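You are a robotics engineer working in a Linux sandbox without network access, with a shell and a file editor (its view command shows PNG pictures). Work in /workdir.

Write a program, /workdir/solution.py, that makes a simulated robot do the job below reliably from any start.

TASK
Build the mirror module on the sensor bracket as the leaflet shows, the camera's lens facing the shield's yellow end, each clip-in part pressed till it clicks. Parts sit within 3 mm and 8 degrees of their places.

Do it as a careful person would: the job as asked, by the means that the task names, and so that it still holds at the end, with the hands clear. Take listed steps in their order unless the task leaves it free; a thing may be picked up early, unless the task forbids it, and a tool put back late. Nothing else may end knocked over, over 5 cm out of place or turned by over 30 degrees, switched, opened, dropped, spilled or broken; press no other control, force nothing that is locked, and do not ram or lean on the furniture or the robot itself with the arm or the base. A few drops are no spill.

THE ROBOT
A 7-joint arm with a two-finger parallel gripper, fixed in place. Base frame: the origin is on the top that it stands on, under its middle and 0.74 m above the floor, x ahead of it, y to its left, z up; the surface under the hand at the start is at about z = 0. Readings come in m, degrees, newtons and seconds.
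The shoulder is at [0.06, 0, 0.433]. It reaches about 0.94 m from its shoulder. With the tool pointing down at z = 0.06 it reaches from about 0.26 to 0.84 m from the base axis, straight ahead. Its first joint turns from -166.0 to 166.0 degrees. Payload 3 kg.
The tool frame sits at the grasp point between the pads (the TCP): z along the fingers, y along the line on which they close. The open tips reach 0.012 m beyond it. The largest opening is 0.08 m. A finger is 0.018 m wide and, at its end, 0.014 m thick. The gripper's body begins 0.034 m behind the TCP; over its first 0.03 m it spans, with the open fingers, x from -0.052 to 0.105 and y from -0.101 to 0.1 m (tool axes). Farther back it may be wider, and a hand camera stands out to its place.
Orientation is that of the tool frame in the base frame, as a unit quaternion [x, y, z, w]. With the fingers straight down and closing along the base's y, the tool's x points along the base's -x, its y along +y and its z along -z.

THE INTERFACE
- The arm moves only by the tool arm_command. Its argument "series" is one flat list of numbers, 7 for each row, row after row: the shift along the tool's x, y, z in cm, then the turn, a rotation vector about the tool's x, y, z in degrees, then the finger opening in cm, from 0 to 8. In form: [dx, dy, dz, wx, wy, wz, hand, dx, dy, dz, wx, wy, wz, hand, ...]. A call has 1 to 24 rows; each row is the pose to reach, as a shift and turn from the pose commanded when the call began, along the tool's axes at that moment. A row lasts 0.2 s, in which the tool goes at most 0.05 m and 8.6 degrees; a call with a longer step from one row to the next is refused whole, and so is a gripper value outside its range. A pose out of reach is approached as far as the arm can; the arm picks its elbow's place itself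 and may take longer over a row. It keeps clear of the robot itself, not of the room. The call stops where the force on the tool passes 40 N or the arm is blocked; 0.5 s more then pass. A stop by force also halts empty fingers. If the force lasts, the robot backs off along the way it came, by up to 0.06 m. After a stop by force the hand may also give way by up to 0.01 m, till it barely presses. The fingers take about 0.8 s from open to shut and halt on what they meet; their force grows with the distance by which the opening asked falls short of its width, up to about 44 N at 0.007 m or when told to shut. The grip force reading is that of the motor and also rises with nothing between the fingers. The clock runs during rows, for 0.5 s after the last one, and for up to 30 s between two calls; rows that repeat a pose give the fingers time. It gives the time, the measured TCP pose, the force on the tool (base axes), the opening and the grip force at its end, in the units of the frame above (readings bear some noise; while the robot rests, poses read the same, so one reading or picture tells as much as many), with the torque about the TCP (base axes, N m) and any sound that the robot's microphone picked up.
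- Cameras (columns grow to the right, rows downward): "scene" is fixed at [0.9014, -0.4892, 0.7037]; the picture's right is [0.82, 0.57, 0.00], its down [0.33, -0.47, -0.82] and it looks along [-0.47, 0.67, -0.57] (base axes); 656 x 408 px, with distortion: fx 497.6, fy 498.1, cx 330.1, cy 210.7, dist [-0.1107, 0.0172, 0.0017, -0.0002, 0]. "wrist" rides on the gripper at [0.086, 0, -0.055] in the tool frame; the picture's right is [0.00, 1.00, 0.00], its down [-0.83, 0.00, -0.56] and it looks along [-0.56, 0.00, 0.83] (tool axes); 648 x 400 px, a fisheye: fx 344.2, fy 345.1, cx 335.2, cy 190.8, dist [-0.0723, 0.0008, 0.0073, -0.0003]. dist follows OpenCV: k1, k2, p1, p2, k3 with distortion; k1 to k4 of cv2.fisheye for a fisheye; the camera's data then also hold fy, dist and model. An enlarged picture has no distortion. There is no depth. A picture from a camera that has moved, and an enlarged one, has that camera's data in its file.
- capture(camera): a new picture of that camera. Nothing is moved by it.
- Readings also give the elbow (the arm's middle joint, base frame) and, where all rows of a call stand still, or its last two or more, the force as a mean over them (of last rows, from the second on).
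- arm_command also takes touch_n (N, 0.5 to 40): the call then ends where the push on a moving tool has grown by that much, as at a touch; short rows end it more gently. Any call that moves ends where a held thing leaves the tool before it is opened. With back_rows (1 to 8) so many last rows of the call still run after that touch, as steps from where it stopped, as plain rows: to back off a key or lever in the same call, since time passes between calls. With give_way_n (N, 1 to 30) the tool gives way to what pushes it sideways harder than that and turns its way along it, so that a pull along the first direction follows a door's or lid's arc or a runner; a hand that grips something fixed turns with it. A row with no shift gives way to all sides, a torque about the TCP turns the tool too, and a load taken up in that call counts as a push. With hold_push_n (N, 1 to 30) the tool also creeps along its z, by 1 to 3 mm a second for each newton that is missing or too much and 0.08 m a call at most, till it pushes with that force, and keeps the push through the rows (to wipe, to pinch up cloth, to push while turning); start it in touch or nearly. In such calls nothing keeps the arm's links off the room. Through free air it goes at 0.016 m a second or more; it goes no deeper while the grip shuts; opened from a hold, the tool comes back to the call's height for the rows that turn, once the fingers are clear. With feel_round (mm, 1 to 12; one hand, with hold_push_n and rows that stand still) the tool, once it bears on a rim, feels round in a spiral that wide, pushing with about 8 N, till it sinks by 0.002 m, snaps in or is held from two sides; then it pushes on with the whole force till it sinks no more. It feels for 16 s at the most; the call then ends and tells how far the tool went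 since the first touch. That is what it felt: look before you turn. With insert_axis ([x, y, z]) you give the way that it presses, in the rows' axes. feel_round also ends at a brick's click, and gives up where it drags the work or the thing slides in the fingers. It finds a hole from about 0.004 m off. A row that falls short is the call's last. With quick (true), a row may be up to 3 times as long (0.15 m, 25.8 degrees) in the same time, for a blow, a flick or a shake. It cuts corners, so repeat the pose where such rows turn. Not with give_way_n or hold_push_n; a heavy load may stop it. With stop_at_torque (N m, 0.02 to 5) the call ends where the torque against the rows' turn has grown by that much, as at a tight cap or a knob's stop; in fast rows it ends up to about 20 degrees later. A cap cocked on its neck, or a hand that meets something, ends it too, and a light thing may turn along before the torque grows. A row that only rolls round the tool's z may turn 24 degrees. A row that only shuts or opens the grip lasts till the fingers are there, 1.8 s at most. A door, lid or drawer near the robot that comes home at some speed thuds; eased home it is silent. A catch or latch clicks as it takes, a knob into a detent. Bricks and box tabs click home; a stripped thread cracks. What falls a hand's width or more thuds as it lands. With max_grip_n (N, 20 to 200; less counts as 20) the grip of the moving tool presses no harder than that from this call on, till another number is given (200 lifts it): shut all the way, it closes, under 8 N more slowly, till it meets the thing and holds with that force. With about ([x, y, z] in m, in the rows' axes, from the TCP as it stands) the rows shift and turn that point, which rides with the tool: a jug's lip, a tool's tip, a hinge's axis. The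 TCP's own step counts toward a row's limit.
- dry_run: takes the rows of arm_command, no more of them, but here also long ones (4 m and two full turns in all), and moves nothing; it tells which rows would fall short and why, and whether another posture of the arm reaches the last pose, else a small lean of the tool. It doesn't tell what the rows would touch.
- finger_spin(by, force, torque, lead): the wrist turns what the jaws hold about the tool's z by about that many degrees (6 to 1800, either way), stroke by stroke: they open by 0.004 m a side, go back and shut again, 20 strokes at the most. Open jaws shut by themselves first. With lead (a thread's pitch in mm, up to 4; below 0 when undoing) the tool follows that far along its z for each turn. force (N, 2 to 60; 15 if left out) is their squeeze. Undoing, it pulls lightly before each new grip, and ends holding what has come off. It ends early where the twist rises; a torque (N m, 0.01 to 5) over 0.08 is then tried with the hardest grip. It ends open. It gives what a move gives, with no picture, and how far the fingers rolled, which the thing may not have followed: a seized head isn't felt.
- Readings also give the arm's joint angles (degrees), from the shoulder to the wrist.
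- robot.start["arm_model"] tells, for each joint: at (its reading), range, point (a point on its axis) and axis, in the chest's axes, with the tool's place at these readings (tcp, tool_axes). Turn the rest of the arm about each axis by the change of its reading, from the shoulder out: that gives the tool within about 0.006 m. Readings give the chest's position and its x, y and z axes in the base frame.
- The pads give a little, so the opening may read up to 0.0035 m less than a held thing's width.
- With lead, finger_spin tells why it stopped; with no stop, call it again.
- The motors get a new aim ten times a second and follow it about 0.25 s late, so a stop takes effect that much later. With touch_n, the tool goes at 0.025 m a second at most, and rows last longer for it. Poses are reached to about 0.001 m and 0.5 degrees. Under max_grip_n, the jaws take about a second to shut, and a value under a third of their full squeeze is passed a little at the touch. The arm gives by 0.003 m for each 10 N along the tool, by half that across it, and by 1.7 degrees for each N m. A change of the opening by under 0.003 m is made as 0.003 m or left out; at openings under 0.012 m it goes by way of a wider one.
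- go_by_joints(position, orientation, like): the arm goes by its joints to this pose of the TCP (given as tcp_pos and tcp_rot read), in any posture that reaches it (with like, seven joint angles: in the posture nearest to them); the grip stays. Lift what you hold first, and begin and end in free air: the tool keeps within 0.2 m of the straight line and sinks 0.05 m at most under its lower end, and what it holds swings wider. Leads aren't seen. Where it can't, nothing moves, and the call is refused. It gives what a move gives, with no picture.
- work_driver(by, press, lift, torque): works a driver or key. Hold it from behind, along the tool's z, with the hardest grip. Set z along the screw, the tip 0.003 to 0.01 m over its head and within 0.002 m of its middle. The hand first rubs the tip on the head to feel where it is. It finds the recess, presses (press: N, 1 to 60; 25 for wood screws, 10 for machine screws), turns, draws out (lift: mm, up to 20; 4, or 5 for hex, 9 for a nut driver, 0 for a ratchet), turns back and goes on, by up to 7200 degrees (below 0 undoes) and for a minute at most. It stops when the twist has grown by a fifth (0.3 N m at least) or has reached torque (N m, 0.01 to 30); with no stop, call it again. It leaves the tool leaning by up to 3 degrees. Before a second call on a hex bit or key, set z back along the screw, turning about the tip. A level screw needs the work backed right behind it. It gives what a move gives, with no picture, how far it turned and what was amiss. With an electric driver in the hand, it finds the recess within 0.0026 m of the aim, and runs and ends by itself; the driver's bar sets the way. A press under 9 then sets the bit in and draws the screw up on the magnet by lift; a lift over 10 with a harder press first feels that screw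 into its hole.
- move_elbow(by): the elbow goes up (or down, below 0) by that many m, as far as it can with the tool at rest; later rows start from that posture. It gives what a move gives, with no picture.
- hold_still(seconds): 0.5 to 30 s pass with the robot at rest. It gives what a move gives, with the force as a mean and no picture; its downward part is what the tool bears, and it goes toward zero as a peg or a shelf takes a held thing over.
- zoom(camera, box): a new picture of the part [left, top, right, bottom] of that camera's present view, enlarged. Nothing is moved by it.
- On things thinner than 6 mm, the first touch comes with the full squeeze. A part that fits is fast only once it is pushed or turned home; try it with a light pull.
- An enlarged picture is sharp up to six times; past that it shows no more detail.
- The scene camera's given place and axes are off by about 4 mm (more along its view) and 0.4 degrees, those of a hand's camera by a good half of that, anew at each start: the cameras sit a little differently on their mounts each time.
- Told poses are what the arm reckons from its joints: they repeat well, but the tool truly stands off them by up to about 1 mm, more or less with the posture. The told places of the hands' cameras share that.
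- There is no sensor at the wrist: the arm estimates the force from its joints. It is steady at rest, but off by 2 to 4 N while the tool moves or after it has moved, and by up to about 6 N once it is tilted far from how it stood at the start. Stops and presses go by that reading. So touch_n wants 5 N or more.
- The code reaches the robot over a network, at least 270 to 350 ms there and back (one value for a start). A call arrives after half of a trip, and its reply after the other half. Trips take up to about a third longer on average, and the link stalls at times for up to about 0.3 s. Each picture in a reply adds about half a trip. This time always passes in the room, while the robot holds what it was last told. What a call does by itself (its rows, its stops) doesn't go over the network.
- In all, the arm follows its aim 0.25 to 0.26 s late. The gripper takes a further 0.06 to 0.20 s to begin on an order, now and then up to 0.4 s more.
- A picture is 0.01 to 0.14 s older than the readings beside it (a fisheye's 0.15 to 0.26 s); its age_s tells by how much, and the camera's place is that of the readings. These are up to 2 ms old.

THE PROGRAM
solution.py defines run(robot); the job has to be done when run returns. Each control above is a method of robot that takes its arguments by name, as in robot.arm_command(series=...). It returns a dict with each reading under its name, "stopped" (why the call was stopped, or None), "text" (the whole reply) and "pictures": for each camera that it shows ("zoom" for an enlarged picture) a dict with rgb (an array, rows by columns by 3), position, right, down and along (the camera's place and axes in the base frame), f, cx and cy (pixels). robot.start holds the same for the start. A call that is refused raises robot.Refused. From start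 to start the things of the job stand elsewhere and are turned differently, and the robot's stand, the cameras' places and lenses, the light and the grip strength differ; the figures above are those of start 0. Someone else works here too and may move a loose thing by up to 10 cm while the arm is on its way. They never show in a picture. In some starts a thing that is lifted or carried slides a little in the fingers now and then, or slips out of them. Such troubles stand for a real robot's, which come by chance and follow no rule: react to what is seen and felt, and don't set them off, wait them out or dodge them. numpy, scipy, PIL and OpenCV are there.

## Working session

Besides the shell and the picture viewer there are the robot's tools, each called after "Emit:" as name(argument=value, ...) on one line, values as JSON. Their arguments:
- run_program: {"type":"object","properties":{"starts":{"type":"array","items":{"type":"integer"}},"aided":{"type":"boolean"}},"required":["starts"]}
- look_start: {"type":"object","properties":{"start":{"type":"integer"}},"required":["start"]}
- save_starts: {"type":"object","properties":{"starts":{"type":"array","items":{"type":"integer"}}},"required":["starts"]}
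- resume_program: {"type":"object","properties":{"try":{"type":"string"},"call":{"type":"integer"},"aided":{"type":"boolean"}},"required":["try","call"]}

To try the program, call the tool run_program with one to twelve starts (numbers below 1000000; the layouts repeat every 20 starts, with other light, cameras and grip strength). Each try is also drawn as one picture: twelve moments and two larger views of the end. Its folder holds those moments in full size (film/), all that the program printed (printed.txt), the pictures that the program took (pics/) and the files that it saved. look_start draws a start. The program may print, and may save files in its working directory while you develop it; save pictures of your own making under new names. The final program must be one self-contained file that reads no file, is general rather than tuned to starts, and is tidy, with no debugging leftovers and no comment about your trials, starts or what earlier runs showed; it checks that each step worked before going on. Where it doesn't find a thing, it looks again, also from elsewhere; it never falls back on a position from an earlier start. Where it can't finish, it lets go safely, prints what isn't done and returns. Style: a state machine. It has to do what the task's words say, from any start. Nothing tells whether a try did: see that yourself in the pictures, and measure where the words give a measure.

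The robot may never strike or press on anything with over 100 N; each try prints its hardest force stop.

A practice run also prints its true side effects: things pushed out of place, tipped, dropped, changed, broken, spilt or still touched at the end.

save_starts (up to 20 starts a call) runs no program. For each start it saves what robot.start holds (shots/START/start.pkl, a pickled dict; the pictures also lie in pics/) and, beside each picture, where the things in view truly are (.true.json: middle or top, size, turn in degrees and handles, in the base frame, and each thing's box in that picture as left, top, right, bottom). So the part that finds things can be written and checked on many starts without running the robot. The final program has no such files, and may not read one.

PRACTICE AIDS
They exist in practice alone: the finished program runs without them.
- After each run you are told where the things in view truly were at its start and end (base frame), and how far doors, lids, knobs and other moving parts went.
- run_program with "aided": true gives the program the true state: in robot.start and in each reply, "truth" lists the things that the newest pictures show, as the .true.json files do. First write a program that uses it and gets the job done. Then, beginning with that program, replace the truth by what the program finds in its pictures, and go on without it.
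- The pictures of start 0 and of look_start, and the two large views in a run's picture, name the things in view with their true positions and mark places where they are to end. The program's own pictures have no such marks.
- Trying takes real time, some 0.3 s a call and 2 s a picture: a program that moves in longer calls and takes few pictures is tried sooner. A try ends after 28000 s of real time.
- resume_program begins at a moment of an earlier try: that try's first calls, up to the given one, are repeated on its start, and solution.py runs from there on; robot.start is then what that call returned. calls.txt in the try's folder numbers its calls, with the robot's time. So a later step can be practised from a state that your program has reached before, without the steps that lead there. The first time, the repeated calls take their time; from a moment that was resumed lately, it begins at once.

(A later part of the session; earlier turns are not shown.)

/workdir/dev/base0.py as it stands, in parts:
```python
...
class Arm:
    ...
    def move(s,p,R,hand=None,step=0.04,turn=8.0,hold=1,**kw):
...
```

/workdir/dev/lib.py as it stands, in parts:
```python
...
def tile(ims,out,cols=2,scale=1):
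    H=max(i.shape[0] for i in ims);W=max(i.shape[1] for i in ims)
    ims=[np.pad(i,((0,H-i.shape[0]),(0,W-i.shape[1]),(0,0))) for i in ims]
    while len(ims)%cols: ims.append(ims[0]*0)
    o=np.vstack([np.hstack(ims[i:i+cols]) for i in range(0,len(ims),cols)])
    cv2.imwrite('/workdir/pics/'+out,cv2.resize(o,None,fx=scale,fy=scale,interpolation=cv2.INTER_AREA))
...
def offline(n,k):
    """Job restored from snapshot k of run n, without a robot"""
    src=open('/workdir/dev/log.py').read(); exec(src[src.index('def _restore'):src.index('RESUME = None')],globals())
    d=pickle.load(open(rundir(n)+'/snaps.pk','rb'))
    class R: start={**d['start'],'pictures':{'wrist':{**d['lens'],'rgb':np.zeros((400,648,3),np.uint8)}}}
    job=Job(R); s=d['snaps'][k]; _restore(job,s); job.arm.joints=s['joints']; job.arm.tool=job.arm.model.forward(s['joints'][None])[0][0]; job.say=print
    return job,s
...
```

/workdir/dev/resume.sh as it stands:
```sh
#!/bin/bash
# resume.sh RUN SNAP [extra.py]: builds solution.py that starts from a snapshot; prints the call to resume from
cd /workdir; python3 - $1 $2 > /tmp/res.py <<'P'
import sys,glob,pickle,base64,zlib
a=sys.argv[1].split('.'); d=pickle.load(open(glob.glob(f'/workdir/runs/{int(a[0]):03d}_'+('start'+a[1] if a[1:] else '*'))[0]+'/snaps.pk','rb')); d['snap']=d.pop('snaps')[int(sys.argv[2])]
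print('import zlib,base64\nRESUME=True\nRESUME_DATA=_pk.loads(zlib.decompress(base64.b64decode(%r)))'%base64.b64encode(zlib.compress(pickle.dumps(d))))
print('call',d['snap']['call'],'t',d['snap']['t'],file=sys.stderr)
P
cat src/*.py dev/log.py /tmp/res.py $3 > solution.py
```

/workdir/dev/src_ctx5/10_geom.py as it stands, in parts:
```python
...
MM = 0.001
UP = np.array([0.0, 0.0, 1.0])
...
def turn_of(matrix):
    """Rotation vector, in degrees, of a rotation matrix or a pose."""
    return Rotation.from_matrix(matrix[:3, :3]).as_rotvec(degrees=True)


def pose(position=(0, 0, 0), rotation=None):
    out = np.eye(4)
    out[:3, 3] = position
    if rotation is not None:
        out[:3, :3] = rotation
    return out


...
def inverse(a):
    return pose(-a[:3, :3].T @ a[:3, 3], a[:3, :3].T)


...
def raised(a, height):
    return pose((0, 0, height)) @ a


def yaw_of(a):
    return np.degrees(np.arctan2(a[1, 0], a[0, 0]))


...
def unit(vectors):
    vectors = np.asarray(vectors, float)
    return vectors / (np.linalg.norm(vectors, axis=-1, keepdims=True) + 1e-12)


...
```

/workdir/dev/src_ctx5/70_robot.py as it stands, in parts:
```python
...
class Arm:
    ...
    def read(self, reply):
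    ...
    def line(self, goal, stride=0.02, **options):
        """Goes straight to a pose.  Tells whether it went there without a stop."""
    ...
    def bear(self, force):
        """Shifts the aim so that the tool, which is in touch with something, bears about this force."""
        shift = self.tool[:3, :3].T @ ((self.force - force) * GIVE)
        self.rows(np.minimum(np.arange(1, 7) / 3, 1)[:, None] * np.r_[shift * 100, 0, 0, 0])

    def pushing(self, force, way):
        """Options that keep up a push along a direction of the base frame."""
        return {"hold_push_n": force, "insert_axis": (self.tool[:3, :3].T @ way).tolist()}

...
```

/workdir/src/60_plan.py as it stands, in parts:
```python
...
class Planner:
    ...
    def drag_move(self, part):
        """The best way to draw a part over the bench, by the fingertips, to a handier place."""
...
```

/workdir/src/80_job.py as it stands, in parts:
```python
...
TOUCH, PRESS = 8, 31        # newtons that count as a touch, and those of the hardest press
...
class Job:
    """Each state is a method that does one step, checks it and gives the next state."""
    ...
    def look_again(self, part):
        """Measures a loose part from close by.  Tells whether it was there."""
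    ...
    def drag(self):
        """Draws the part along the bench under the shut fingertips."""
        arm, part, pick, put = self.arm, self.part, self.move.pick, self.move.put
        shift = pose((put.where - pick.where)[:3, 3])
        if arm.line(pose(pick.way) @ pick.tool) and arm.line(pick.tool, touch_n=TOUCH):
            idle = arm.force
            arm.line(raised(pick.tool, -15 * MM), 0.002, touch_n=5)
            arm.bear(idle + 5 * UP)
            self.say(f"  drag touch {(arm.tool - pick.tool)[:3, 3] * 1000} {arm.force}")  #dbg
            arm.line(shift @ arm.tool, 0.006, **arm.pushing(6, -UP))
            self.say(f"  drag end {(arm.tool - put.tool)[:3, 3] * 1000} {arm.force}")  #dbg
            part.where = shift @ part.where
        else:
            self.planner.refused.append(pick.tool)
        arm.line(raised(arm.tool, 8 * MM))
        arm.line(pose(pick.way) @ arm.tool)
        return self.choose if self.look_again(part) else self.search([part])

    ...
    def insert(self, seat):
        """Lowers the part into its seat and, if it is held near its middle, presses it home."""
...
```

```bash
cd /workdir; ls runs/027_start20 runs/027_start20/pics runs/027_start20/film; cat runs/027_start20/calls.txt | tail -20 | cut -c1-260; cat /tmp/stop.py; cat dev/lib.py; grep -l "drag touch" runs/*/log.txt | while read f; do echo $f; grep -A2 "drag touch" $f | cut -c1-120; done
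```

```text
runs/027_start20:
calls.txt
film
film.png
log.txt
pics
printed.txt
snaps.pk
solution.py
told.pk

runs/027_start20/film:
00_0s.png
01_18s.png
02_39s.png
03_68s.png
04_88s.png
05_108s.png
06_131s.png
07_157s.png
08_188s.png
09_237s.png
10_280s.png
11_330s.png

runs/027_start20/pics:
187_zoom.json
187_zoom.png
194_zoom.json
194_zoom.png
202_zoom.json
202_zoom.png
148 289.5 s zoom
149 294.5 s arm_command
150 297.2 s go_by_joints
151 299.5 s go_by_joints
152 300.8 s hold_still
153 301.1 s zoom
154 305.8 s arm_command
155 308.4 s go_by_joints
156 310.3 s go_by_joints
157 312.2 s go_by_joints
158 313.6 s hold_still
159 313.9 s zoom
160 316.3 s arm_command
161 320.7 s arm_command
162 322.3 s arm_command
163 324.3 s arm_command
164 325.5 s arm_command
165 327.4 s arm_command
166 329.8 s arm_command
167 330.1 s zoom

_c3, _n3 = Job.choose, [0]
def _choose3(self):
    _n3[0] += 1
    return None if _n3[0] > 1 else _c3(self)
Job.choose = _choose3
import glob, json, os, sys, pickle
for _f in sorted(glob.glob('/workdir/src/*.py')):
    exec(compile(open(_f).read(),_f,'exec'),globals())
np.set_printoptions(precision=3,suppress=True,linewidth=170)
def rundir(n): return glob.glob(f"/workdir/runs/{n:03d}_*" if isinstance(n,int) else "/workdir/runs/%03d_start%s"%(int(n.split(".")[0]),n.split(".")[1]))[0]
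def load(f,mount=None):
    j=json.load(open(f[:-3]+'json')); j['rgb']=cv2.imread(f)[...,::-1]; t=os.path.dirname(f)+'/../told.pk'
    if os.path.exists(t): j['position']=pickle.load(open(t,'rb')).get(tuple(np.round([*j['position'],*j['along']],4)),j['position'])
    v=View(j,mount); v.name=os.path.basename(f)[:-4]; return v
def views(n,kind='zoom',mount=None): return [load(f,mount) for f in sorted(glob.glob(f'{rundir(n)}/pics/*{kind}.png'))]
def draw(sights,values,scale=1,img=None,col=(0,0,255)):
    v=sights[0].view
    im=cv2.resize(v.rgb[...,::-1],None,fx=scale,fy=scale,interpolation=cv2.INTER_CUBIC) if img is None else img
    for s in sights:
        uv=s.pixels(values,s.in_sight(values,5000))
        for u,w in (uv+0.5)*scale-0.5: cv2.circle(im,(int(u*16),int(w*16)),12,col,-1,cv2.LINE_AA,4)
    return im
def tile(ims,out,cols=2,scale=1):
    H=max(i.shape[0] for i in ims);W=max(i.shape[1] for i in ims)
    ims=[np.pad(i,((0,H-i.shape[0]),(0,W-i.shape[1]),(0,0))) for i in ims]
    while len(ims)%cols: ims.append(ims[0]*0)
    o=np.vstack([np.hstack(ims[i:i+cols]) for i in range(0,len(ims),cols)])
    cv2.imwrite('/workdir/pics/'+out,cv2.resize(o,None,fx=scale,fy=scale,interpolation=cv2.INTER_AREA))
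def ortho(v,frame,z,x0,x1,y0,y1,res=0.25,grid=10):
    xs=np.arange(x0,x1,res);ys=np.arange(y1,y0,-res);X,Y=np.meshgrid(xs,ys)
    uv=v.project(apply(frame,np.c_[X.ravel(),Y.ravel(),np.full(X.size,z)]*MM)).reshape(*X.shape,2)
    im=cv2.remap(v.rgb[...,::-1].copy(),uv.astype(np.float32),None,cv2.INTER_LINEAR)
    if grid:
        for x in np.arange(np.ceil(x0/grid)*grid,x1,grid):
            cv2.putText(im,f'{x:.0f}',(int((x-x0)/res)-6,10),0,0.33,(0,0,255),1)
            for y in np.arange(np.ceil(y0/grid)*grid,y1,grid): cv2.circle(im,(int(round((x-x0)/res)),int(round((y1-y)/res))),1,(0,0,255),-1)
        for y in np.arange(np.ceil(y0/grid)*grid,y1,grid): cv2.putText(im,f'{y:.0f}',(0,int((y1-y)/res)+3),0,0.33,(0,0,255),1)
    return im
class DimSight(Sight):
    """values = [... , dims deltas]; basis: d corners / d dim"""
    def __init__(s,view,shape,place,basis,n0,**k):
        super().__init__(view,shape,place,**k); s.basis=basis; s.n0=n0
    def pixels(s,values,index):
        c=s.shape.corners+np.tensordot(values[s.n0:s.n0+len(s.basis)],s.basis,1) if len(s.basis) else s.shape.corners
        e=s.shape.ends[index];f=s.shape.share[index]
        return s.view.pixels(apply(s.place(values),c[e[:,0]]*(1-f)+c[e[:,1]]*f))
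def dimfit(build,dims,free,V,placer,vals,spread,widths,step=1.2,dspread=2,others=()):
    vals=np.array(vals,float);n0=len(vals)
    def corners(d):
        so,ma=build(d); return np.vstack([*so,*ma])*MM
    for w in widths:
        sh=Shape(*build(dims),step=step)
        basis=np.array([(corners({**dims,k:dims[k]+0.01})-corners(dims))/0.01 for k in free])
        S=[DimSight(v,sh,placer(v,i),basis,n0,others=others) for i,v in enumerate(V)]
        x,share=settle(S,np.r_[vals,np.zeros(len(free))],np.r_[spread,np.full(len(free),dspread)],(w,))
        vals=x[:n0]
        for k,d in zip(free,x[n0:]): dims[k]+=d
    sh=Shape(*build(dims),step=step)
    print('share %.2f'%share,vals[:12],{k:round(float(dims[k]),2) for k in free})
    return vals,[Sight(v,sh,placer(v,i),others=others) for i,v in enumerate(V)]
def offline(n,k):
    """Job restored from snapshot k of run n, without a robot"""
    src=open('/workdir/dev/log.py').read(); exec(src[src.index('def _restore'):src.index('RESUME = None')],globals())
    d=pickle.load(open(rundir(n)+'/snaps.pk','rb'))
    class R: start={**d['start'],'pictures':{'wrist':{**d['lens'],'rgb':np.zeros((400,648,3),np.uint8)}}}
    job=Job(R); s=d['snaps'][k]; _restore(job,s); job.arm.joints=s['joints']; job.arm.tool=job.arm.model.forward(s['joints'][None])[0][0]; job.say=print
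    return job,s
def pic_at(n,t,kind='zoom'):
    """file of the zoom whose time is nearest t"""
    fs=sorted(glob.glob(rundir(n)+'/pics/*zoom.png'),key=lambda f:int(os.path.basename(f).split('_')[0])); ts=[float(l.split()[1]) for l in open(rundir(n)+'/calls.txt') if l.split()[-1]=='zoom']
    return fs[int(np.argmin(np.abs(np.array(ts[-len(fs):])-t)))]
runs/014_start17/log.txt
 353   drag touch [ 0.96  0.9  -1.85] [-0.7 -2.  -0.4]
 357   drag end [ 0.43  0.21 -2.15] [ 1.  -0.9  6. ]
 360   look 0.92 moved [-0.16 -0.21] 0.4
runs/015_start1/log.txt
 142   drag touch [ 0.03  0.39 -3.46] [-0.9  0.8  1.6]
 145   drag end [  0.34  -0.44 -10.42] [-0.3  2.5  2.9]
 148   look [0.04, 0.08, 0.03, 0.03] 0.78
--
 159   drag touch [-0.21  0.27 -1.86] [0.2 1.7 1.1]
 162   drag end [  0.3   -0.25 -11.88] [-0.4  1.8  3.1]
 165   look [0.11, 0.04, 0.04, 0.04] 0.78
--
 177   drag touch [-0.46  0.73 -2.25] [0.7 1.8 1.4]
 179   drag end [ -0.63   0.76 -11.74] [0.4 2.5 1.8]
 182   look [0.11, 0.04, 0.04, 0.03] 0.78
--
 194   drag touch [-0.15  0.16 -1.93] [1.  1.8 2.5]
 196   drag end [  0.39   0.21 -10.06] [1.2 3.1 1.3]
 199   look [0.07, 0.03, 0.06, 0.03] 0.77
--
 211   drag touch [ 0.37 -0.14 -2.12] [-0.2  1.8  3.2]
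 213   drag end [  0.12  -0.15 -11.36] [1.4 2.4 0.2]
 216   look [0.09, 0.03, 0.04, 0.02] 0.88
--
 228   drag touch [-0.13  0.43 -2.09] [0.5 1.8 1.8]
 230   drag end [ -0.58   0.94 -10.61] [1.3 3.  0.8]
 233   look [0.08, 0.04, 0.05, 0.03] 0.80
--
 244   drag touch [-0.38  0.2  -2.2 ] [1.  1.2 1.5]
 247   drag end [-0.68  0.64 -8.94] [0.  2.4 0.9]
 250   look [0.11, 0.03, 0.01, 0.03] 0.81
--
 261   drag touch [ 0.55 -0.22 -2.05] [0.7 1.6 3. ]
 264   drag end [ -0.22   0.05 -15.21] [2.  2.8 1.4]
 267   look [0.14, 0.14, 0.17, 0.12] 0.73
--
 279   drag touch [ 0.71 -0.44 -2.12] [0.3 3.6 1.2]
 281   drag end [  0.12  -0.32 -12.99] [1.5 1.8 1.9]
 284   look [0.14, 0.13, 0.17, 0.1] 0.67
--
 296   drag touch [-0.19 -0.37 -3.06] [0.2 2.5 2.2]
 298   drag end [  0.39  -0.34 -15.48] [0.6 2.4 1.7]
 301   look [0.13, 0.13, 0.16, 0.12] 0.66
--
 313   drag touch [-0.48  1.27 -1.89] [1.9 0.3 0.7]
 315   drag end [-0.77  0.65 -9.9 ] [0.5 2.  1.3]
 319   look [0.09, 0.08, 0.17, 0.17] 0.55
--
 330   drag touch [ 0.26  0.35 -3.11] [-0.1  1.1  1.3]
 333   drag end [ -0.05   0.68 -14.41] [0.  1.9 0.8]
 336   look [0.12, 0.13, 0.17, 0.11] 0.65
--
 348   drag touch [-0.37 -0.3  -2.  ] [1.  2.2 2. ]
 350   drag end [ -0.25   0.39 -12.7 ] [-0.5  2.6 -0.5]
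 353   look [0.14, 0.11, 0.18, 0.1] 0.60
--
 365   drag touch [-0.1  -0.54 -2.14] [0.3 0.4 1.8]
      [366] stopped in row 2: the force on the tool passed its limit at 40 N (the readings are from after the stop); the
 366   drag end [-37.76  10.7   -3.43] [0.4 2.6 1.9]
--
 380   drag touch [-0.02 -0.02 -2.14] [1.2 0.8 1. ]
      [382] stopped in row 3: the force on the tool passed its limit at 40 N (the readings are from after the stop); the
 382   drag end [-34.23   9.4   -3.39] [0.3 1.6 0.5]
runs/015_start2/log.txt
 167   drag touch [-0.18  0.16 -2.58] [-0.8 -0.8  1.5]
 172   drag end [-0.45  0.15 -3.74] [-0.3  0.   1.2]
 175   look [0.06, 0.06, 0.07, 0.05] 0.83
runs/016_start10/log.txt
 412   drag touch [ 0.05 -0.34 -2.65] [-0.3 -0.9  1.4]
 414   drag end [ 0.09  0.82 -2.24] [-2.2 -2.2  5.4]
 417   look [0.94, 0.08, 0.94, 0.09] 0.94
runs/016_start6/log.txt
 513   drag touch [ 0.53  0.33 -2.48] [ 2.1 -2.9  0.3]
 517   drag end [ 0.94  1.31 -3.11] [4.6 0.  5.8]
 521   look [0.73, 0.01, 0.73, 0.01] 0.73
runs/016_start9/log.txt
 206   drag touch [ 0.14 -0.18 -2.95] [1.1 0.3 0.6]
 208   drag end [ 1.57  0.76 -2.9 ] [2.7 2.8 5.7]
 211   look [0.29, 0.17, 0.29, 0.17] 0.92
--
 223   drag touch [ 0.8   0.5  -2.81] [1.  0.  0.7]
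      [224] stopped in row 3: the force on the tool passed its limit at 40 N (the readings are from after the stop); the
 224   drag end [-32.34   1.56  -2.88] [1.1 0.7 0.2]
--
 238   drag touch [ 0.93  0.02 -2.6 ] [ 1.2 -0.1 -0.4]
      [240] stopped in row 3: the force on the tool passed its limit at 40 N (the readings are from after the stop); the
 240   drag end [-30.85  -8.    -2.76] [0.4 0.1 1.2]
--
 254   drag touch [ 0.57  0.17 -3.  ] [ 0.7 -0.4 -0.1]
 256   drag end [ 1.04  0.24 -2.7 ] [1.  1.5 5. ]
 259   look [0.26, 0.18, 0.26, 0.18] 0.92
--
 271   drag touch [ 0.38  0.87 -2.89] [1.1 1.  1. ]
      [272] stopped in row 4: the force on the tool passed its limit at 40 N (the readings are from after the stop); the
 272   drag end [-28.89   0.7   -2.72] [1.  0.3 0.3]
--
 286   drag touch [ 0.71  0.2  -3.03] [ 0.1 -0.8 -0.6]
      [288] stopped in row 5: the force on the tool passed its limit at 40 N (the readings are from after the stop); the
 288   drag end [-22.05  -6.09  -2.88] [-0.5 -0.1  0. ]
--
 302   drag touch [ 0.38  0.1  -3.13] [ 0.7 -0.1 -0.2]
 304   drag end [ 0.48  0.15 -2.8 ] [-0.7 -1.7  8.7]
 308   look [0.32, 0.38, 0.32, 0.38] 0.91
--
 319   drag touch [ 0.54  0.48 -2.86] [ 0.2 -1.   0.3]
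 321   drag end [ 1.83  0.74 -2.77] [2.6 1.1 5.5]
 324   look [0.32, 0.15, 0.32, 0.15] 0.86
runs/017_start3/log.txt
 128   drag touch [ 0.06 -0.44 -3.42] [0.8 1.3 1. ]
      [130] stopped in row 6: the force on the tool passed its limit at 40 N (the readings are from after the stop); the
 130   drag end [-20.86 -73.88  -2.17] [0.1 1.  1.7]
--
 151   drag touch [ 0.73  0.01 -2.31] [ 0.4  0.5 -0.1]
      [154] stopped in row 12: the force on the tool passed its limit at 40 N (the readings are from after the stop); th
 154   drag end [-3.92 -8.17 -1.11] [-1.  -1.7  0.4]
runs/023_start13/log.txt
 360   drag touch [-0.11 -0.24 -2.7 ] [0.9 5.6 0. ]
 365   drag end [  0.34  -0.31 -14.07] [-0.7  4.5  2.5]
 370   look [0.02] 0.89
runs/023_start15/log.txt
 428   drag touch [ 1.49 -0.09 -2.51] [ 0.5  0.3 -0.1]
 433   drag end [ 2.09 -0.95 -2.52] [1.7 3.  5.2]
 438   look [0.96, 0.13, 0.96, 0.13] 0.96
runs/024_start15/log.txt
 402   drag touch [ 0.6  -0.57 -2.71] [-2.2  1.7 -1.4]
 407   drag end [ 1.89 -0.09 -2.72] [-1.2  0.7  6.8]
 411   look [0.96, 0.13, 0.97, 0.13] 0.96
runs/024_start17/log.txt
 384   drag touch [ 0.77 -0.23 -2.23] [-0.9 -1.4  2.1]
 389   drag end [-0.18  0.77 -2.25] [ 0.2 -0.1  5.6]
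 394   look [0.93, 0.17, 0.93, 0.17] 0.93
runs/025_start15/log.txt
 544   drag touch [-0.38 -0.13 -9.96] [-1.   0.2  5. ]
 549   drag end [ -0.89  -0.48 -10.23] [-0.1  0.9  6.6]
 553   look [0.55, 0.12, 0.18, 0.08] 0.55
runs/026_start20/log.txt
 322   drag touch [ 0.1   0.28 -4.26] [-1.3 -2.5 -1.5]
      [324] stopped in row 3: the force on the tool passed its limit at 40 N (the readings are from after the stop); the
 324   drag end [-34.17  -0.47  -3.83] [-0.7 -4.1  4.6]
--
1112   drag touch [-0.44 -0.07 -2.57] [ 0.  -1.8 -1.8]
1115   drag end [-1.36  0.91 -2.3 ] [-3.  -0.2  6.4]
1119   look [0.86, 0.12, 0.87, 0.13] 0.86
runs/026_start23/log.txt
1408   drag touch [  0.34  -0.09 -10.18] [-0.2  1.9  0.8]
1413   drag end [  0.55   0.79 -33.67] [0.5 0.2 4.5]
1418   look [0.5] 0.50
runs/027_start20/log.txt
 324   drag touch [-0.41  0.02 -3.63] [-2.7 -1.7  3.3]
      [326] stopped in row 2: the force on the tool passed its limit at 40 N (the readings are from after the stop); the
 326   drag end [-37.27  -0.17  -2.03] [-0.1 -1.2 -1.5]
```

```bash
cd /workdir; python3 - <<'E'
import re
s=open('src/80_job.py').read()
s=s.replace("""            arm.bear(idle + 5 * UP)
""","""            arm.bear(idle + 8 * UP)
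""").replace("""arm.line(shift @ arm.tool, 0.006, **arm.pushing(6, -UP))""","""arm.line(shift @ arm.tool, 0.005, touch_n=18)""")
open('src/80_job.py','w').write(s)
E
grep -n "pushing" src/*.py; dev/resume.sh 26.20 11 /tmp/stop.py
```

```text
src/70_robot.py:52:    def pushing(self, force, way):call 153 t 300.8
```

Emit:
resume_program(try="026_start20", call=153, aided=true)

```text
start 20: the program ran to its end; ended at 330 s after 14 calls; force stops 1, the hardest at 40 N; side effects: none; picture: runs/028_start20/film.png
truly, at the start (base frame, m): sensor lens middle [0.592, -0.004, 0.006], turned 158.0 degrees; glare shield middle [0.208, 0.146, 0.011], turned -179.0 degrees; lane camera middle [0.328, 0.084, 0.011], turned 33.0 degrees; light sensor middle [0.623, 0.239, 0.008], turned -10.0 degrees; humidity sensor middle [0.65, 0.139, 0.009], turned -119.0 degrees; sensor cover middle [0.198, 0.287, 0.018], turned -71.0 degrees; sensor cover middle [0.024, 0.38, 0.018], turned 3.0 degrees; mirror stem middle [0.542, 0.148, 0.012], turned 114.0 degrees; mirror head middle [0.675, 0.35, 0.013], turned -170.0 degrees
truly, at the end (base frame, m): sensor lens middle [0.592, -0.004, 0.006], turned 158.0 degrees; glare shield middle [0.241, 0.247, 0.011], turned 107.0 degrees; lane camera middle [0.397, 0.277, 0.033], turned 0.0 degrees; light sensor middle [0.623, 0.239, 0.008], turned -10.0 degrees; humidity sensor middle [0.65, 0.139, 0.009], turned -119.0 degrees; sensor cover middle [0.198, 0.287, 0.018], turned -71.0 degrees; sensor cover middle [0.024, 0.38, 0.018], turned 3.0 degrees; mirror stem middle [0.542, 0.148, 0.012], turned 114.0 degrees; mirror head middle [0.675, 0.35, 0.013], turned -170.0 degrees; leaflet middle [0.442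, 0.595, 0.133], turned -4.0 degrees; lens tissue carton middle [-0.14, 0.33, 0.033], turned -4.0 degrees
Not fitted: glare shield, humidity sensor, sensor lens, light sensor, sensor cover, sensor cover, mirror stem, mirror head (None).
step 1
```

```bash
cd /workdir; cat runs/028_start20/log.txt | cut -c1-200; ls runs/028_start20/pics; python3 - <<'E'
import sys; sys.path.insert(0,'dev')
from lib import *
fs=sorted(glob.glob('runs/028_start20/pics/*.png'))
tile([cv2.imread(f) for f in fs]+[cv2.imread('runs/028_start20/film/'+sorted(os.listdir('runs/028_start20/film'))[-1])],'a.png',2,0.8)
job,s=offline("28.20",0)
p=job.parts[1]; print(p.where); m=job.planner.drag_move(p); print(m.pick.tool, m.put.tool)
print([ (q.kind.name, q.where[:3,3], yaw_of(q.where)) for q in job.parts if q.where is not None])
E
```

```text
 301 -- snap 0 call 153
 301 == glare shield: cost 0.2 w 0 lean 8 > 8 seat False tilt 0 > 0
 314   look [0.89, 0.1, 0.28, 0.11] 0.89
 314     moved [-0.56 -0.28  0.24] 0.0
 324   drag touch [-0.01 -0.69 -3.67] [-1.5 -3.4  6. ]
      [326] stopped in row 3: the force on the tool passed its limit at 40 N (the readings are from after the stop); the commanded pose is now the measured one
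 326   drag end [-37.57   0.03  -1.83] [ 0.5 -0.4 -1.3]
 330   look [0.05, 0.05, 0.05, 0.03] 0.89
 330     moved [-40.31   1.1   -0.54] 1.1
188_zoom.json
188_zoom.png
194_zoom.json
194_zoom.png
203_zoom.json
203_zoom.png
[[-0.276 -0.961 -0.     0.242]
 [ 0.961 -0.276 -0.     0.247]
 [-0.    -0.     1.     0.001]
 [ 0.     0.     0.     1.   ]]
[[-0.306 -0.951 -0.043  0.239]
 [-0.942  0.309 -0.132  0.24 ]
 [ 0.139 -0.    -0.99   0.038]
 [ 0.     0.     0.     1.   ]] [[-0.306 -0.951 -0.043  0.279]
 [-0.942  0.309 -0.132  0.24 ]
 [ 0.139 -0.    -0.99   0.038]
 [ 0.     0.     0.     1.   ]]
[('lane camera', array([0.397, 0.273, 0.022]), np.float64(-0.08775265324836277)), ('glare shield', array([0.242, 0.247, 0.001]), np.float64(105.99866034660957)), ('humidity sensor', array([0.65 , 0.139, 0.   ]), np.float64(61.44549245209658)), ('sensor lens', array([ 0.592, -0.004,  0.   ]), np.float64(0.15021367332206864)), ('light sensor', array([0.623, 0.239, 0.   ]), np.float64(0.9027247113518728)), ('sensor cover', array([0.199, 0.287, 0.   ]), np.float64(108.82558190758228)), ('sensor cover', array([0.024, 0.381, 0.   ]), np.float64(2.8478722324907575)), ('mirror stem', array([0.514, 0.136, 0.014]), np.float64(113.5341833597633)), ('mirror head', array([0.675, 0.35 , 0.   ]), np.float64(9.475553881092774))]
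```

View /workdir/pics/a.png

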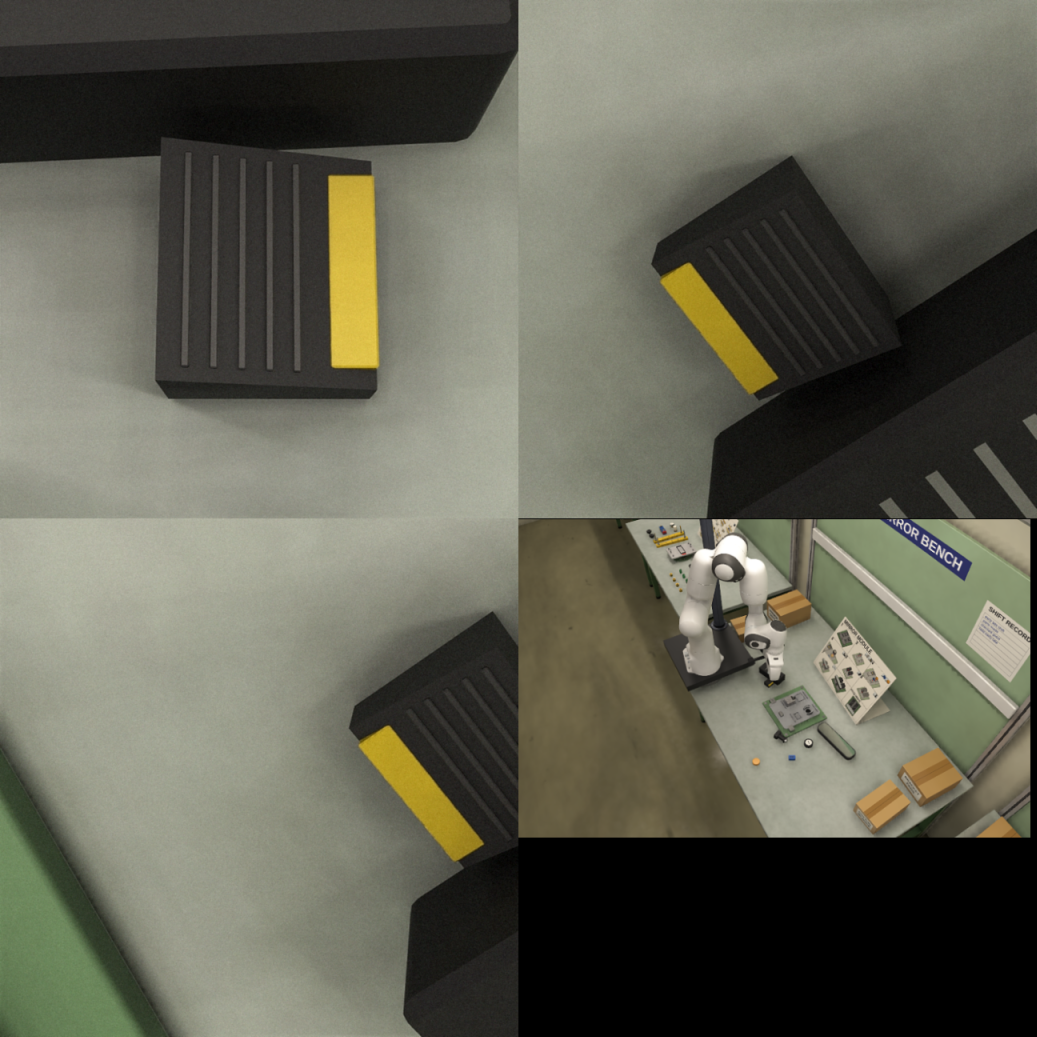

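```bash
cd /workdir; cat > /tmp/x.py <<'E'
def _drag(self):
    arm, part, pick, put = self.arm, self.part, self.move.pick, self.move.put
    way = unit((put.where - pick.where)[:3, 3])
    arm.line(pose(pick.way) @ pick.tool); arm.line(pick.tool, touch_n=TOUCH)
    idle = arm.force
    arm.line(raised(pick.tool, -15 * MM), 0.002, touch_n=5)
    self.say(f"  touch {(arm.tool - pick.tool)[:3, 3] * 1000} {arm.force} idle {idle}")
    arm.bear(idle + 4 * UP)
    for k in range(14):
        arm.line(pose(way * 1.5 * MM) @ arm.tool, 0.001)
        self.say(f"  step {(arm.tool - pick.tool)[:3, 3] * 1000} {arm.force - idle} {turn_of(arm.tool @ inverse(pick.tool))}")
        if arm.stopped: break
    arm.line(raised(arm.tool, 8 * MM))
    arm.line(pose(pick.way) @ arm.tool)
    self.look_again(part)
Job.drag = _drag
E
dev/resume.sh 26.20 11 /tmp/x.py
```

```text
call 153 t 300.8
```

Emit:
resume_program(try="026_start20", call=153, aided=true)

```text
start 20: the program ran to its end; ended at 357 s after 27 calls; force stops 0; side effects: none; picture: runs/029_start20/film.png
truly, at the start (base frame, m): sensor lens middle [0.592, -0.004, 0.006], turned 158.0 degrees; glare shield middle [0.208, 0.146, 0.011], turned -179.0 degrees; lane camera middle [0.328, 0.084, 0.011], turned 33.0 degrees; light sensor middle [0.623, 0.239, 0.008], turned -10.0 degrees; humidity sensor middle [0.65, 0.139, 0.009], turned -119.0 degrees; sensor cover middle [0.198, 0.287, 0.018], turned -71.0 degrees; sensor cover middle [0.024, 0.38, 0.018], turned 3.0 degrees; mirror stem middle [0.542, 0.148, 0.012], turned 114.0 degrees; mirror head middle [0.675, 0.35, 0.013], turned -170.0 degrees
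truly, at the end (base frame, m): sensor lens middle [0.592, -0.004, 0.006], turned 158.0 degrees; glare shield middle [0.261, 0.251, 0.011], turned 106.0 degrees; lane camera middle [0.397, 0.277, 0.033], turned 0.0 degrees; light sensor middle [0.623, 0.239, 0.008], turned -10.0 degrees; humidity sensor middle [0.65, 0.139, 0.009], turned -119.0 degrees; sensor cover middle [0.198, 0.287, 0.018], turned -71.0 degrees; sensor cover middle [0.024, 0.38, 0.018], turned 3.0 degrees; mirror stem middle [0.542, 0.148, 0.012], turned 114.0 degrees; mirror head middle [0.675, 0.35, 0.013], turned -170.0 degrees; leaflet middle [0.442, 0.595, 0.133], turned -4.0 degrees; lens tissue carton middle [-0.14, 0.33, 0.033], turned -4.0 degrees
Not fitted: glare shield, humidity sensor, sensor lens, light sensor, sensor cover, sensor cover, mirror stem, mirror head (None).
step 1
```

```bash
cd /workdir; cat runs/029_start20/log.txt | cut -c1-200
```

```text
 301 -- snap 0 call 153
 301 == glare shield: cost 0.2 w 0 lean 8 > 8 seat False tilt 0 > 0
 313   look [0.62, 0.1, 0.28, 0.11] 0.62
 313     moved [ 1.24 -6.14  0.15] 0.0
 322   touch [ 0.6  -0.13 -3.88] [-0.2 -1.2  0.2] idle [ 0.5 -2.2 -0.6]
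 326   step [ 1.5   0.37 -3.88] [-0.7 -0.5  4.8] [-0.01  0.23  0.21]
 328   step [ 2.6   1.07 -4.08] [-1.2 -0.2  4.7] [-0.01  0.23  0.21]
 330   step [ 4.6   1.17 -3.98] [-3.2  0.6  3.1] [-0.01  0.23  0.21]
 332   step [ 6.2   1.27 -3.88] [-2.1  2.1  2.7] [0.06 0.13 0.22]
 334   step [ 7.3   1.67 -4.08] [-1.9 -0.3  3.2] [-0.01  0.23  0.21]
 336   step [ 8.8   1.97 -3.98] [-4.2  0.2  2.5] [-0.01  0.23  0.21]
 338   step [10.3   1.87 -3.78] [-4.2 -0.7  1.9] [-0.01  0.23  0.21]
 340   step [11.2   2.37 -4.08] [-2.2  0.5  1.9] [-0.01  0.23  0.21]
 342   step [13.1   2.57 -4.18] [-0.8  0.   3.2] [-0.01  0.23  0.21]
 344   step [14.4   2.87 -3.78] [-2.6 -1.4  2.7] [-0.01  0.23  0.21]
 346   step [16.    3.37 -3.88] [-2.1 -0.7  3.9] [-0.01  0.23  0.21]
 348   step [17.9   3.87 -3.88] [-3.  -0.3  3.6] [-0.01  0.23  0.21]
 350   step [18.9   3.67 -3.88] [-2.9  0.   3. ] [-0.01  0.23  0.21]
 352   step [20.5   3.97 -3.88] [-1.9 -2.3  3. ] [-0.01  0.23  0.21]
 356   look [0.25, 0.1, 0.28, 0.12] 0.92
 356     moved [17.98 10.4  -0.41] 0.0
```

```bash
cd /workdir; cat src/30_fit.py src/40_find.py
```

```text
# --------------------------------------------------------------------------------- edge fitting

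class Sight:
    """One shape in one view.  `place(values)` gives its pose in the camera's frame; `others` are
    (shape, pose in the base frame) that may stand in front of it."""

    def __init__(self, view, shape, place, others=()):
        self.view, self.shape, self.place, self.others = view, shape, place, others

    def pixels(self, values, index):
        return self.view.pixels(apply(self.place(values), self.shape.points[index]))

    def in_sight(self, values, most):
        local = self.place(values)
        index = self.shape.seen_from(np.linalg.inv(local)[:3, 3])
        index = index[apply(local, self.shape.points[index])[:, 2] > 0.02]
        index = index[self.view.shows(self.pixels(values, index))]
        if len(index) > most:
            index = index[np.linspace(0, len(index) - 1, most).astype(int)]
        for shape, where in self.others:
            back = inverse(where) @ self.view.camera
            index = index[~shape.hides(apply(back @ local, self.shape.points[index]), back[:3, 3])]
        return index

    def probe(self, values, reach, most=700):
        """Looks across each visible edge, `reach` mm to either side.  Gives the offsets (mm) and
        strengths of the picture's edges there, and how each offset follows the values."""
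        index = self.in_sight(values, most)
        if len(index) < 2:
            return np.zeros((0, PEAKS)), np.zeros((0, PEAKS)), np.zeros((0, len(values))), np.zeros(0)
        local = self.place(values)
        points = apply(local, self.shape.points[index])
        at = self.view.pixels(points)
        along = unit(self.view.pixels(points + self.shape.tangents[index] @ local[:3, :3].T * 1e-4) - at)
        across = along[:, ::-1] * [-1, 1]
        scale = self.view.focal[0] * MM / np.median(points[:, 2])
        rates = np.stack([np.sum((self.pixels(values + step, index) - at) * across, axis=1) / 0.01
                          for step in np.eye(len(values)) * 0.01], axis=1) / scale
        offsets, strengths = edges_across(self.view, at, across, reach * scale, 1.5 if scale > 5 else 0.9)
        return offsets / scale, strengths, rates, np.full(len(index), 1 / scale)


PEAKS = 8


def edges_across(view, at, across, reach, blur):
    """The strongest edges of a picture on short lines: their offsets and strengths (0 to 1)."""
    half = int(reach) + 3
    steps = np.arange(-half, half + 1, dtype=np.float32)
    line = at[:, None] + across[:, None] * steps[None, :, None]
    smooth, du, dv = (sample(image, line) for image in view.slopes(blur))
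    nu, nv = across[:, None, :1], across[:, None, 1:]
    slope = np.linalg.norm(du * nu + dv * nv, axis=2)
    askew = np.linalg.norm(dv * nu - du * nv, axis=2)
    contrast = np.maximum(slope - askew - 0.35 / blur**2, 0) * blur / (smooth.mean(axis=2) + 40)
    left, mid, right = slope[:, :-2], slope[:, 1:-1], slope[:, 2:]
    strength = np.where((mid > left) & (mid >= right), contrast[:, 1:-1], 0)
    strength = strength**2 / (strength**2 + 0.022**2)
    offset = steps[1:-1] + np.clip((right - left) / np.maximum(2 * (2 * mid - left - right), 1e-6), -0.5, 0.5)
    pad = ((0, 0), (0, max(0, PEAKS - strength.shape[1])))
    strength, offset = np.pad(strength, pad), np.pad(offset, pad)
    best = np.argpartition(-strength, PEAKS - 1, axis=1)[:, :PEAKS]
    return np.take_along_axis(offset, best, 1), np.take_along_axis(strength, best, 1)


def probe_all(sights, values, reach, most=700):
    return [np.concatenate(column) for column in zip(*[s.probe(values, reach, most) for s in sights])]


def sweep(sights, values, spans, reach, cells=11):
    """Tries a grid of changes to the values, within `spans`, and gives the best."""
    offsets, strengths, rates, pixel = probe_all(sights, values, reach, 260)
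    if len(offsets) < 10:
        return values
    axes = [np.linspace(-span, span, cells) if span else [0.0] for span in spans]
    trials = np.array(list(itertools.product(*axes)))
    width = max(reach / cells * 0.55, np.median(pixel))
    bins = np.linspace(-reach, reach, 81)
    table = np.max(strengths[:, None] * np.exp(-0.5 * ((bins[None, :, None] - offsets[:, None]) / width)**2), axis=2)
    table[:, [0, -1]] = 0
    cell = np.clip(np.rint((trials @ rates.T + reach) / (2 * reach) * 80), 0, 80).astype(int)
    return values + trials[np.argmax(table[np.arange(len(table)), cell].sum(axis=1))]


def settle(sights, values, spread, widths=(0.8, 0.4, 0.2, 0.12), prior=None):
    """Robust least squares on the edges.  `spread` tells how far each value may be from `prior`.
    Gives the values and the share of the drawing's visible edges that the pictures bear out."""
    values = np.array(values, float)
    prior = np.zeros(len(values)) if prior is None else prior
    stiffness = np.diag(1 / np.asarray(spread, float)**2)
    share = 0.0
    for width in widths:
        offsets, strengths, rates, pixel = probe_all(sights, values, 3 * width + 0.3)
        if len(offsets) < 10:
            return values, 0.0
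        sigma = np.maximum(width, 0.6 * pixel)[:, None]
        rows, change = np.arange(len(offsets)), np.zeros(len(values))
        for _ in range(6):
            miss = offsets - (rates @ change)[:, None]
            weights = strengths * np.exp(-0.5 * (miss / sigma)**2)
            best = np.argmax(weights, axis=1)
            weight = weights[rows, best] / (3 * sigma[:, 0])**2
            change = np.linalg.solve((rates.T * weight) @ rates + stiffness,
                                     (rates.T * weight) @ offsets[rows, best] + stiffness @ (prior - values))
        values = values + change
        share = float(np.mean(np.max(strengths * (np.abs(miss) < 2 * sigma), axis=1)))
    return values, share


# ------------------------------------------------------------------------ finding the bracket

def plan_view(view, height, cell, reach=1.0):
    """A picture laid onto a level plane round the robot: [x, y] cells, and which ones it shows."""
    axis = np.arange(-reach, reach, cell)
    grid = np.stack([*np.meshgrid(axis, axis, indexing="ij"), np.full((len(axis),) * 2, height)], axis=-1)
    local = apply(inverse(view.camera), grid.reshape(-1, 3))
    pixels = view.pixels(local)
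    shown = view.shows(pixels) & (local[:, 2] > 0.45 * np.linalg.norm(local, axis=1))
    return sample(view.slopes(0.9)[0], pixels.reshape(len(axis), -1, 2)), shown.reshape(len(axis), -1), axis


def greenness(rgb):
    logs = np.log(rgb + 8.0)
    return logs[..., 1] - (logs[..., 0] + logs[..., 2]) / 2


def bracket_guesses(view, count=3):
    """Likely poses of the bracket, but for half a turn: a green rim round a grey plate."""
    cell = 0.005
    (low, shown, axis), (high, _, _) = plan_view(view, 0.01, cell), plan_view(view, DECK * MM, cell)
    neutral = np.median(greenness(low)[shown]) if shown.any() else 0
    low, high = (np.where(shown, np.clip(greenness(m) - neutral, -0.15, 0.3), 0).astype(np.float32)
                 for m in (low, high))
    x, y = np.meshgrid(*[np.arange(-34, 35) * cell / MM] * 2, indexing="ij")
    scores, yaws = [], np.arange(0, 180, 5)
    for yaw in yaws:
        c, s = np.cos(np.radians(yaw)), np.sin(np.radians(yaw))
        u, v = np.abs(c * x + s * y), np.abs(c * y - s * x)
        rim = (u < 108) & (v < 110) & ((u > 84) | (v > 100))
        plate, beyond = (u < 74) & (v < 90), (u < 130) & (v < 132) & ((u > 116) | (v > 118))
        inside, green, outside = (cv2.filter2D(m, -1, (k / k.sum()).astype(np.float32))
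                                  for m, k in ((high, plate), (low, rim), (low, beyond)))
        scores.append(np.minimum(green - inside, green - outside) + 0.3 * (green - inside))
    best, which = np.max(scores, axis=0), np.argmax(scores, axis=0)
    best[np.hypot(*np.meshgrid(axis, axis)) > 0.85] = 0
    guesses = []
    for _ in range(count):
        i, j = np.unravel_index(np.argmax(best), best.shape)
        if best[i, j] > 0.05:
            guesses.append(pose((axis[i], axis[j], 0)) @ about_z(yaws[which[i, j]]))
        best[max(i - 20, 0):i + 20, max(j - 20, 0):j + 20] = 0
    return guesses


def slid(start, values):
    """A pose slid and turned on the table by (x, y in mm, yaw) about its own origin."""
    return pose(start[:3, 3] + [values[0] * MM, values[1] * MM, 0], turn([0, 0, values[2]]) @ start[:3, :3])


def fit_on_table(view, shape, start, reach, swing, others=(), finest=0.12):
    """Pose of a thing that rests as `start` has it, within `reach` mm and `swing` degrees of it."""
    back = inverse(view.camera)
    sights = [Sight(view, shape, lambda v: back @ slid(start, v), others)]
    lever = np.linalg.norm(shape.high - shape.low) / 2 / MM
    values = np.zeros(3)
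    while reach > 1:
        values = sweep(sights, values, (reach, reach, swing), 1.3 * reach + np.radians(swing) * lever)
        reach, swing = reach / 3, swing / 3
    widths = [w for w in (0.8, 0.4, 0.2, 0.12) if w >= finest]
    values, share = settle(sights, values, (10, 10, 20), widths, prior=values)
    return slid(start, values), share


def fit_freely(view, things, about, spread, others):
    """How some things, (shape, pose), have to shift and turn together about a pose to match a picture."""
    def placer(where):
        return lambda values: back @ nudge(values) @ inverse(about) @ where

    back = inverse(view.camera) @ about
    sights = [Sight(view, shape, placer(where), [*others, *things[:k], *things[k + 1:]])
              for k, (shape, where) in enumerate(things)]
    values, share = settle(sights, np.zeros(6), spread)
    return about @ nudge(values), share


def fit_held(view, shape, tool, in_hand, hand):
    """Pose, in the tool's frame, of a part that may have slid or swung between the pads."""
    pads = pose((0, 0, PAD))
    back, start = inverse(view.camera) @ tool @ pads, inverse(pads) @ in_hand
    sights = [Sight(view, shape, lambda v: back @ nudge(v) @ start, hand)]
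    lever = np.linalg.norm(shape.high - shape.low) / 2 / MM
    spread = (2, 0.4, 2, 0.6, 3, 0.6)
    fits = [settle(sights, np.zeros(6), spread)]
    for swing in (0, -8, 8, -18, 18):
        values = np.array([0, 0, 2, 0, swing, 0.0])
        for scale in (1, 0.3):
            values = sweep(sights, values, scale * np.array([7, 0, 7, 0, 6, 0]), scale * (9 + 0.1 * lever))
        fits.append(settle(sights, values, spread, prior=values))
    values, share = max(fits, key=lambda fit: fit[1] - 0.004 * np.linalg.norm(fit[0][:3]) - 0.006 * abs(fit[0][4]))
    return pads @ nudge(values) @ start, share


def calibrate(views, rough, others):
    """The bracket's pose and the camera's mount, from views of the bracket and its rough pose in each."""
    bracket = rough[0]

    def placer(view, k):
        return lambda v: inverse(view.told @ nudge(v[3:9])) @ slid(bracket, v[:3] + v[9 + 3 * k:12 + 3 * k])

    sights = [Sight(view, BRACKET, placer(view, k), hand) for k, (view, hand) in enumerate(zip(views, others))]
    own = [[*(where - bracket)[:2, 3] / MM, wrap(yaw_of(where) - yaw_of(bracket))] for where in rough]
    values, share = settle(sights, np.r_[np.zeros(9), np.ravel(own)],
                           [20, 20, 5, 3, 3, 3, 0.4, 0.4, 0.4] + [0.2, 0.2, 0.04] * len(views), (1.2, 0.8, 0.4, 0.2, 0.12))
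    return slid(bracket, values[:3]), nudge(values[3:9]), share
```

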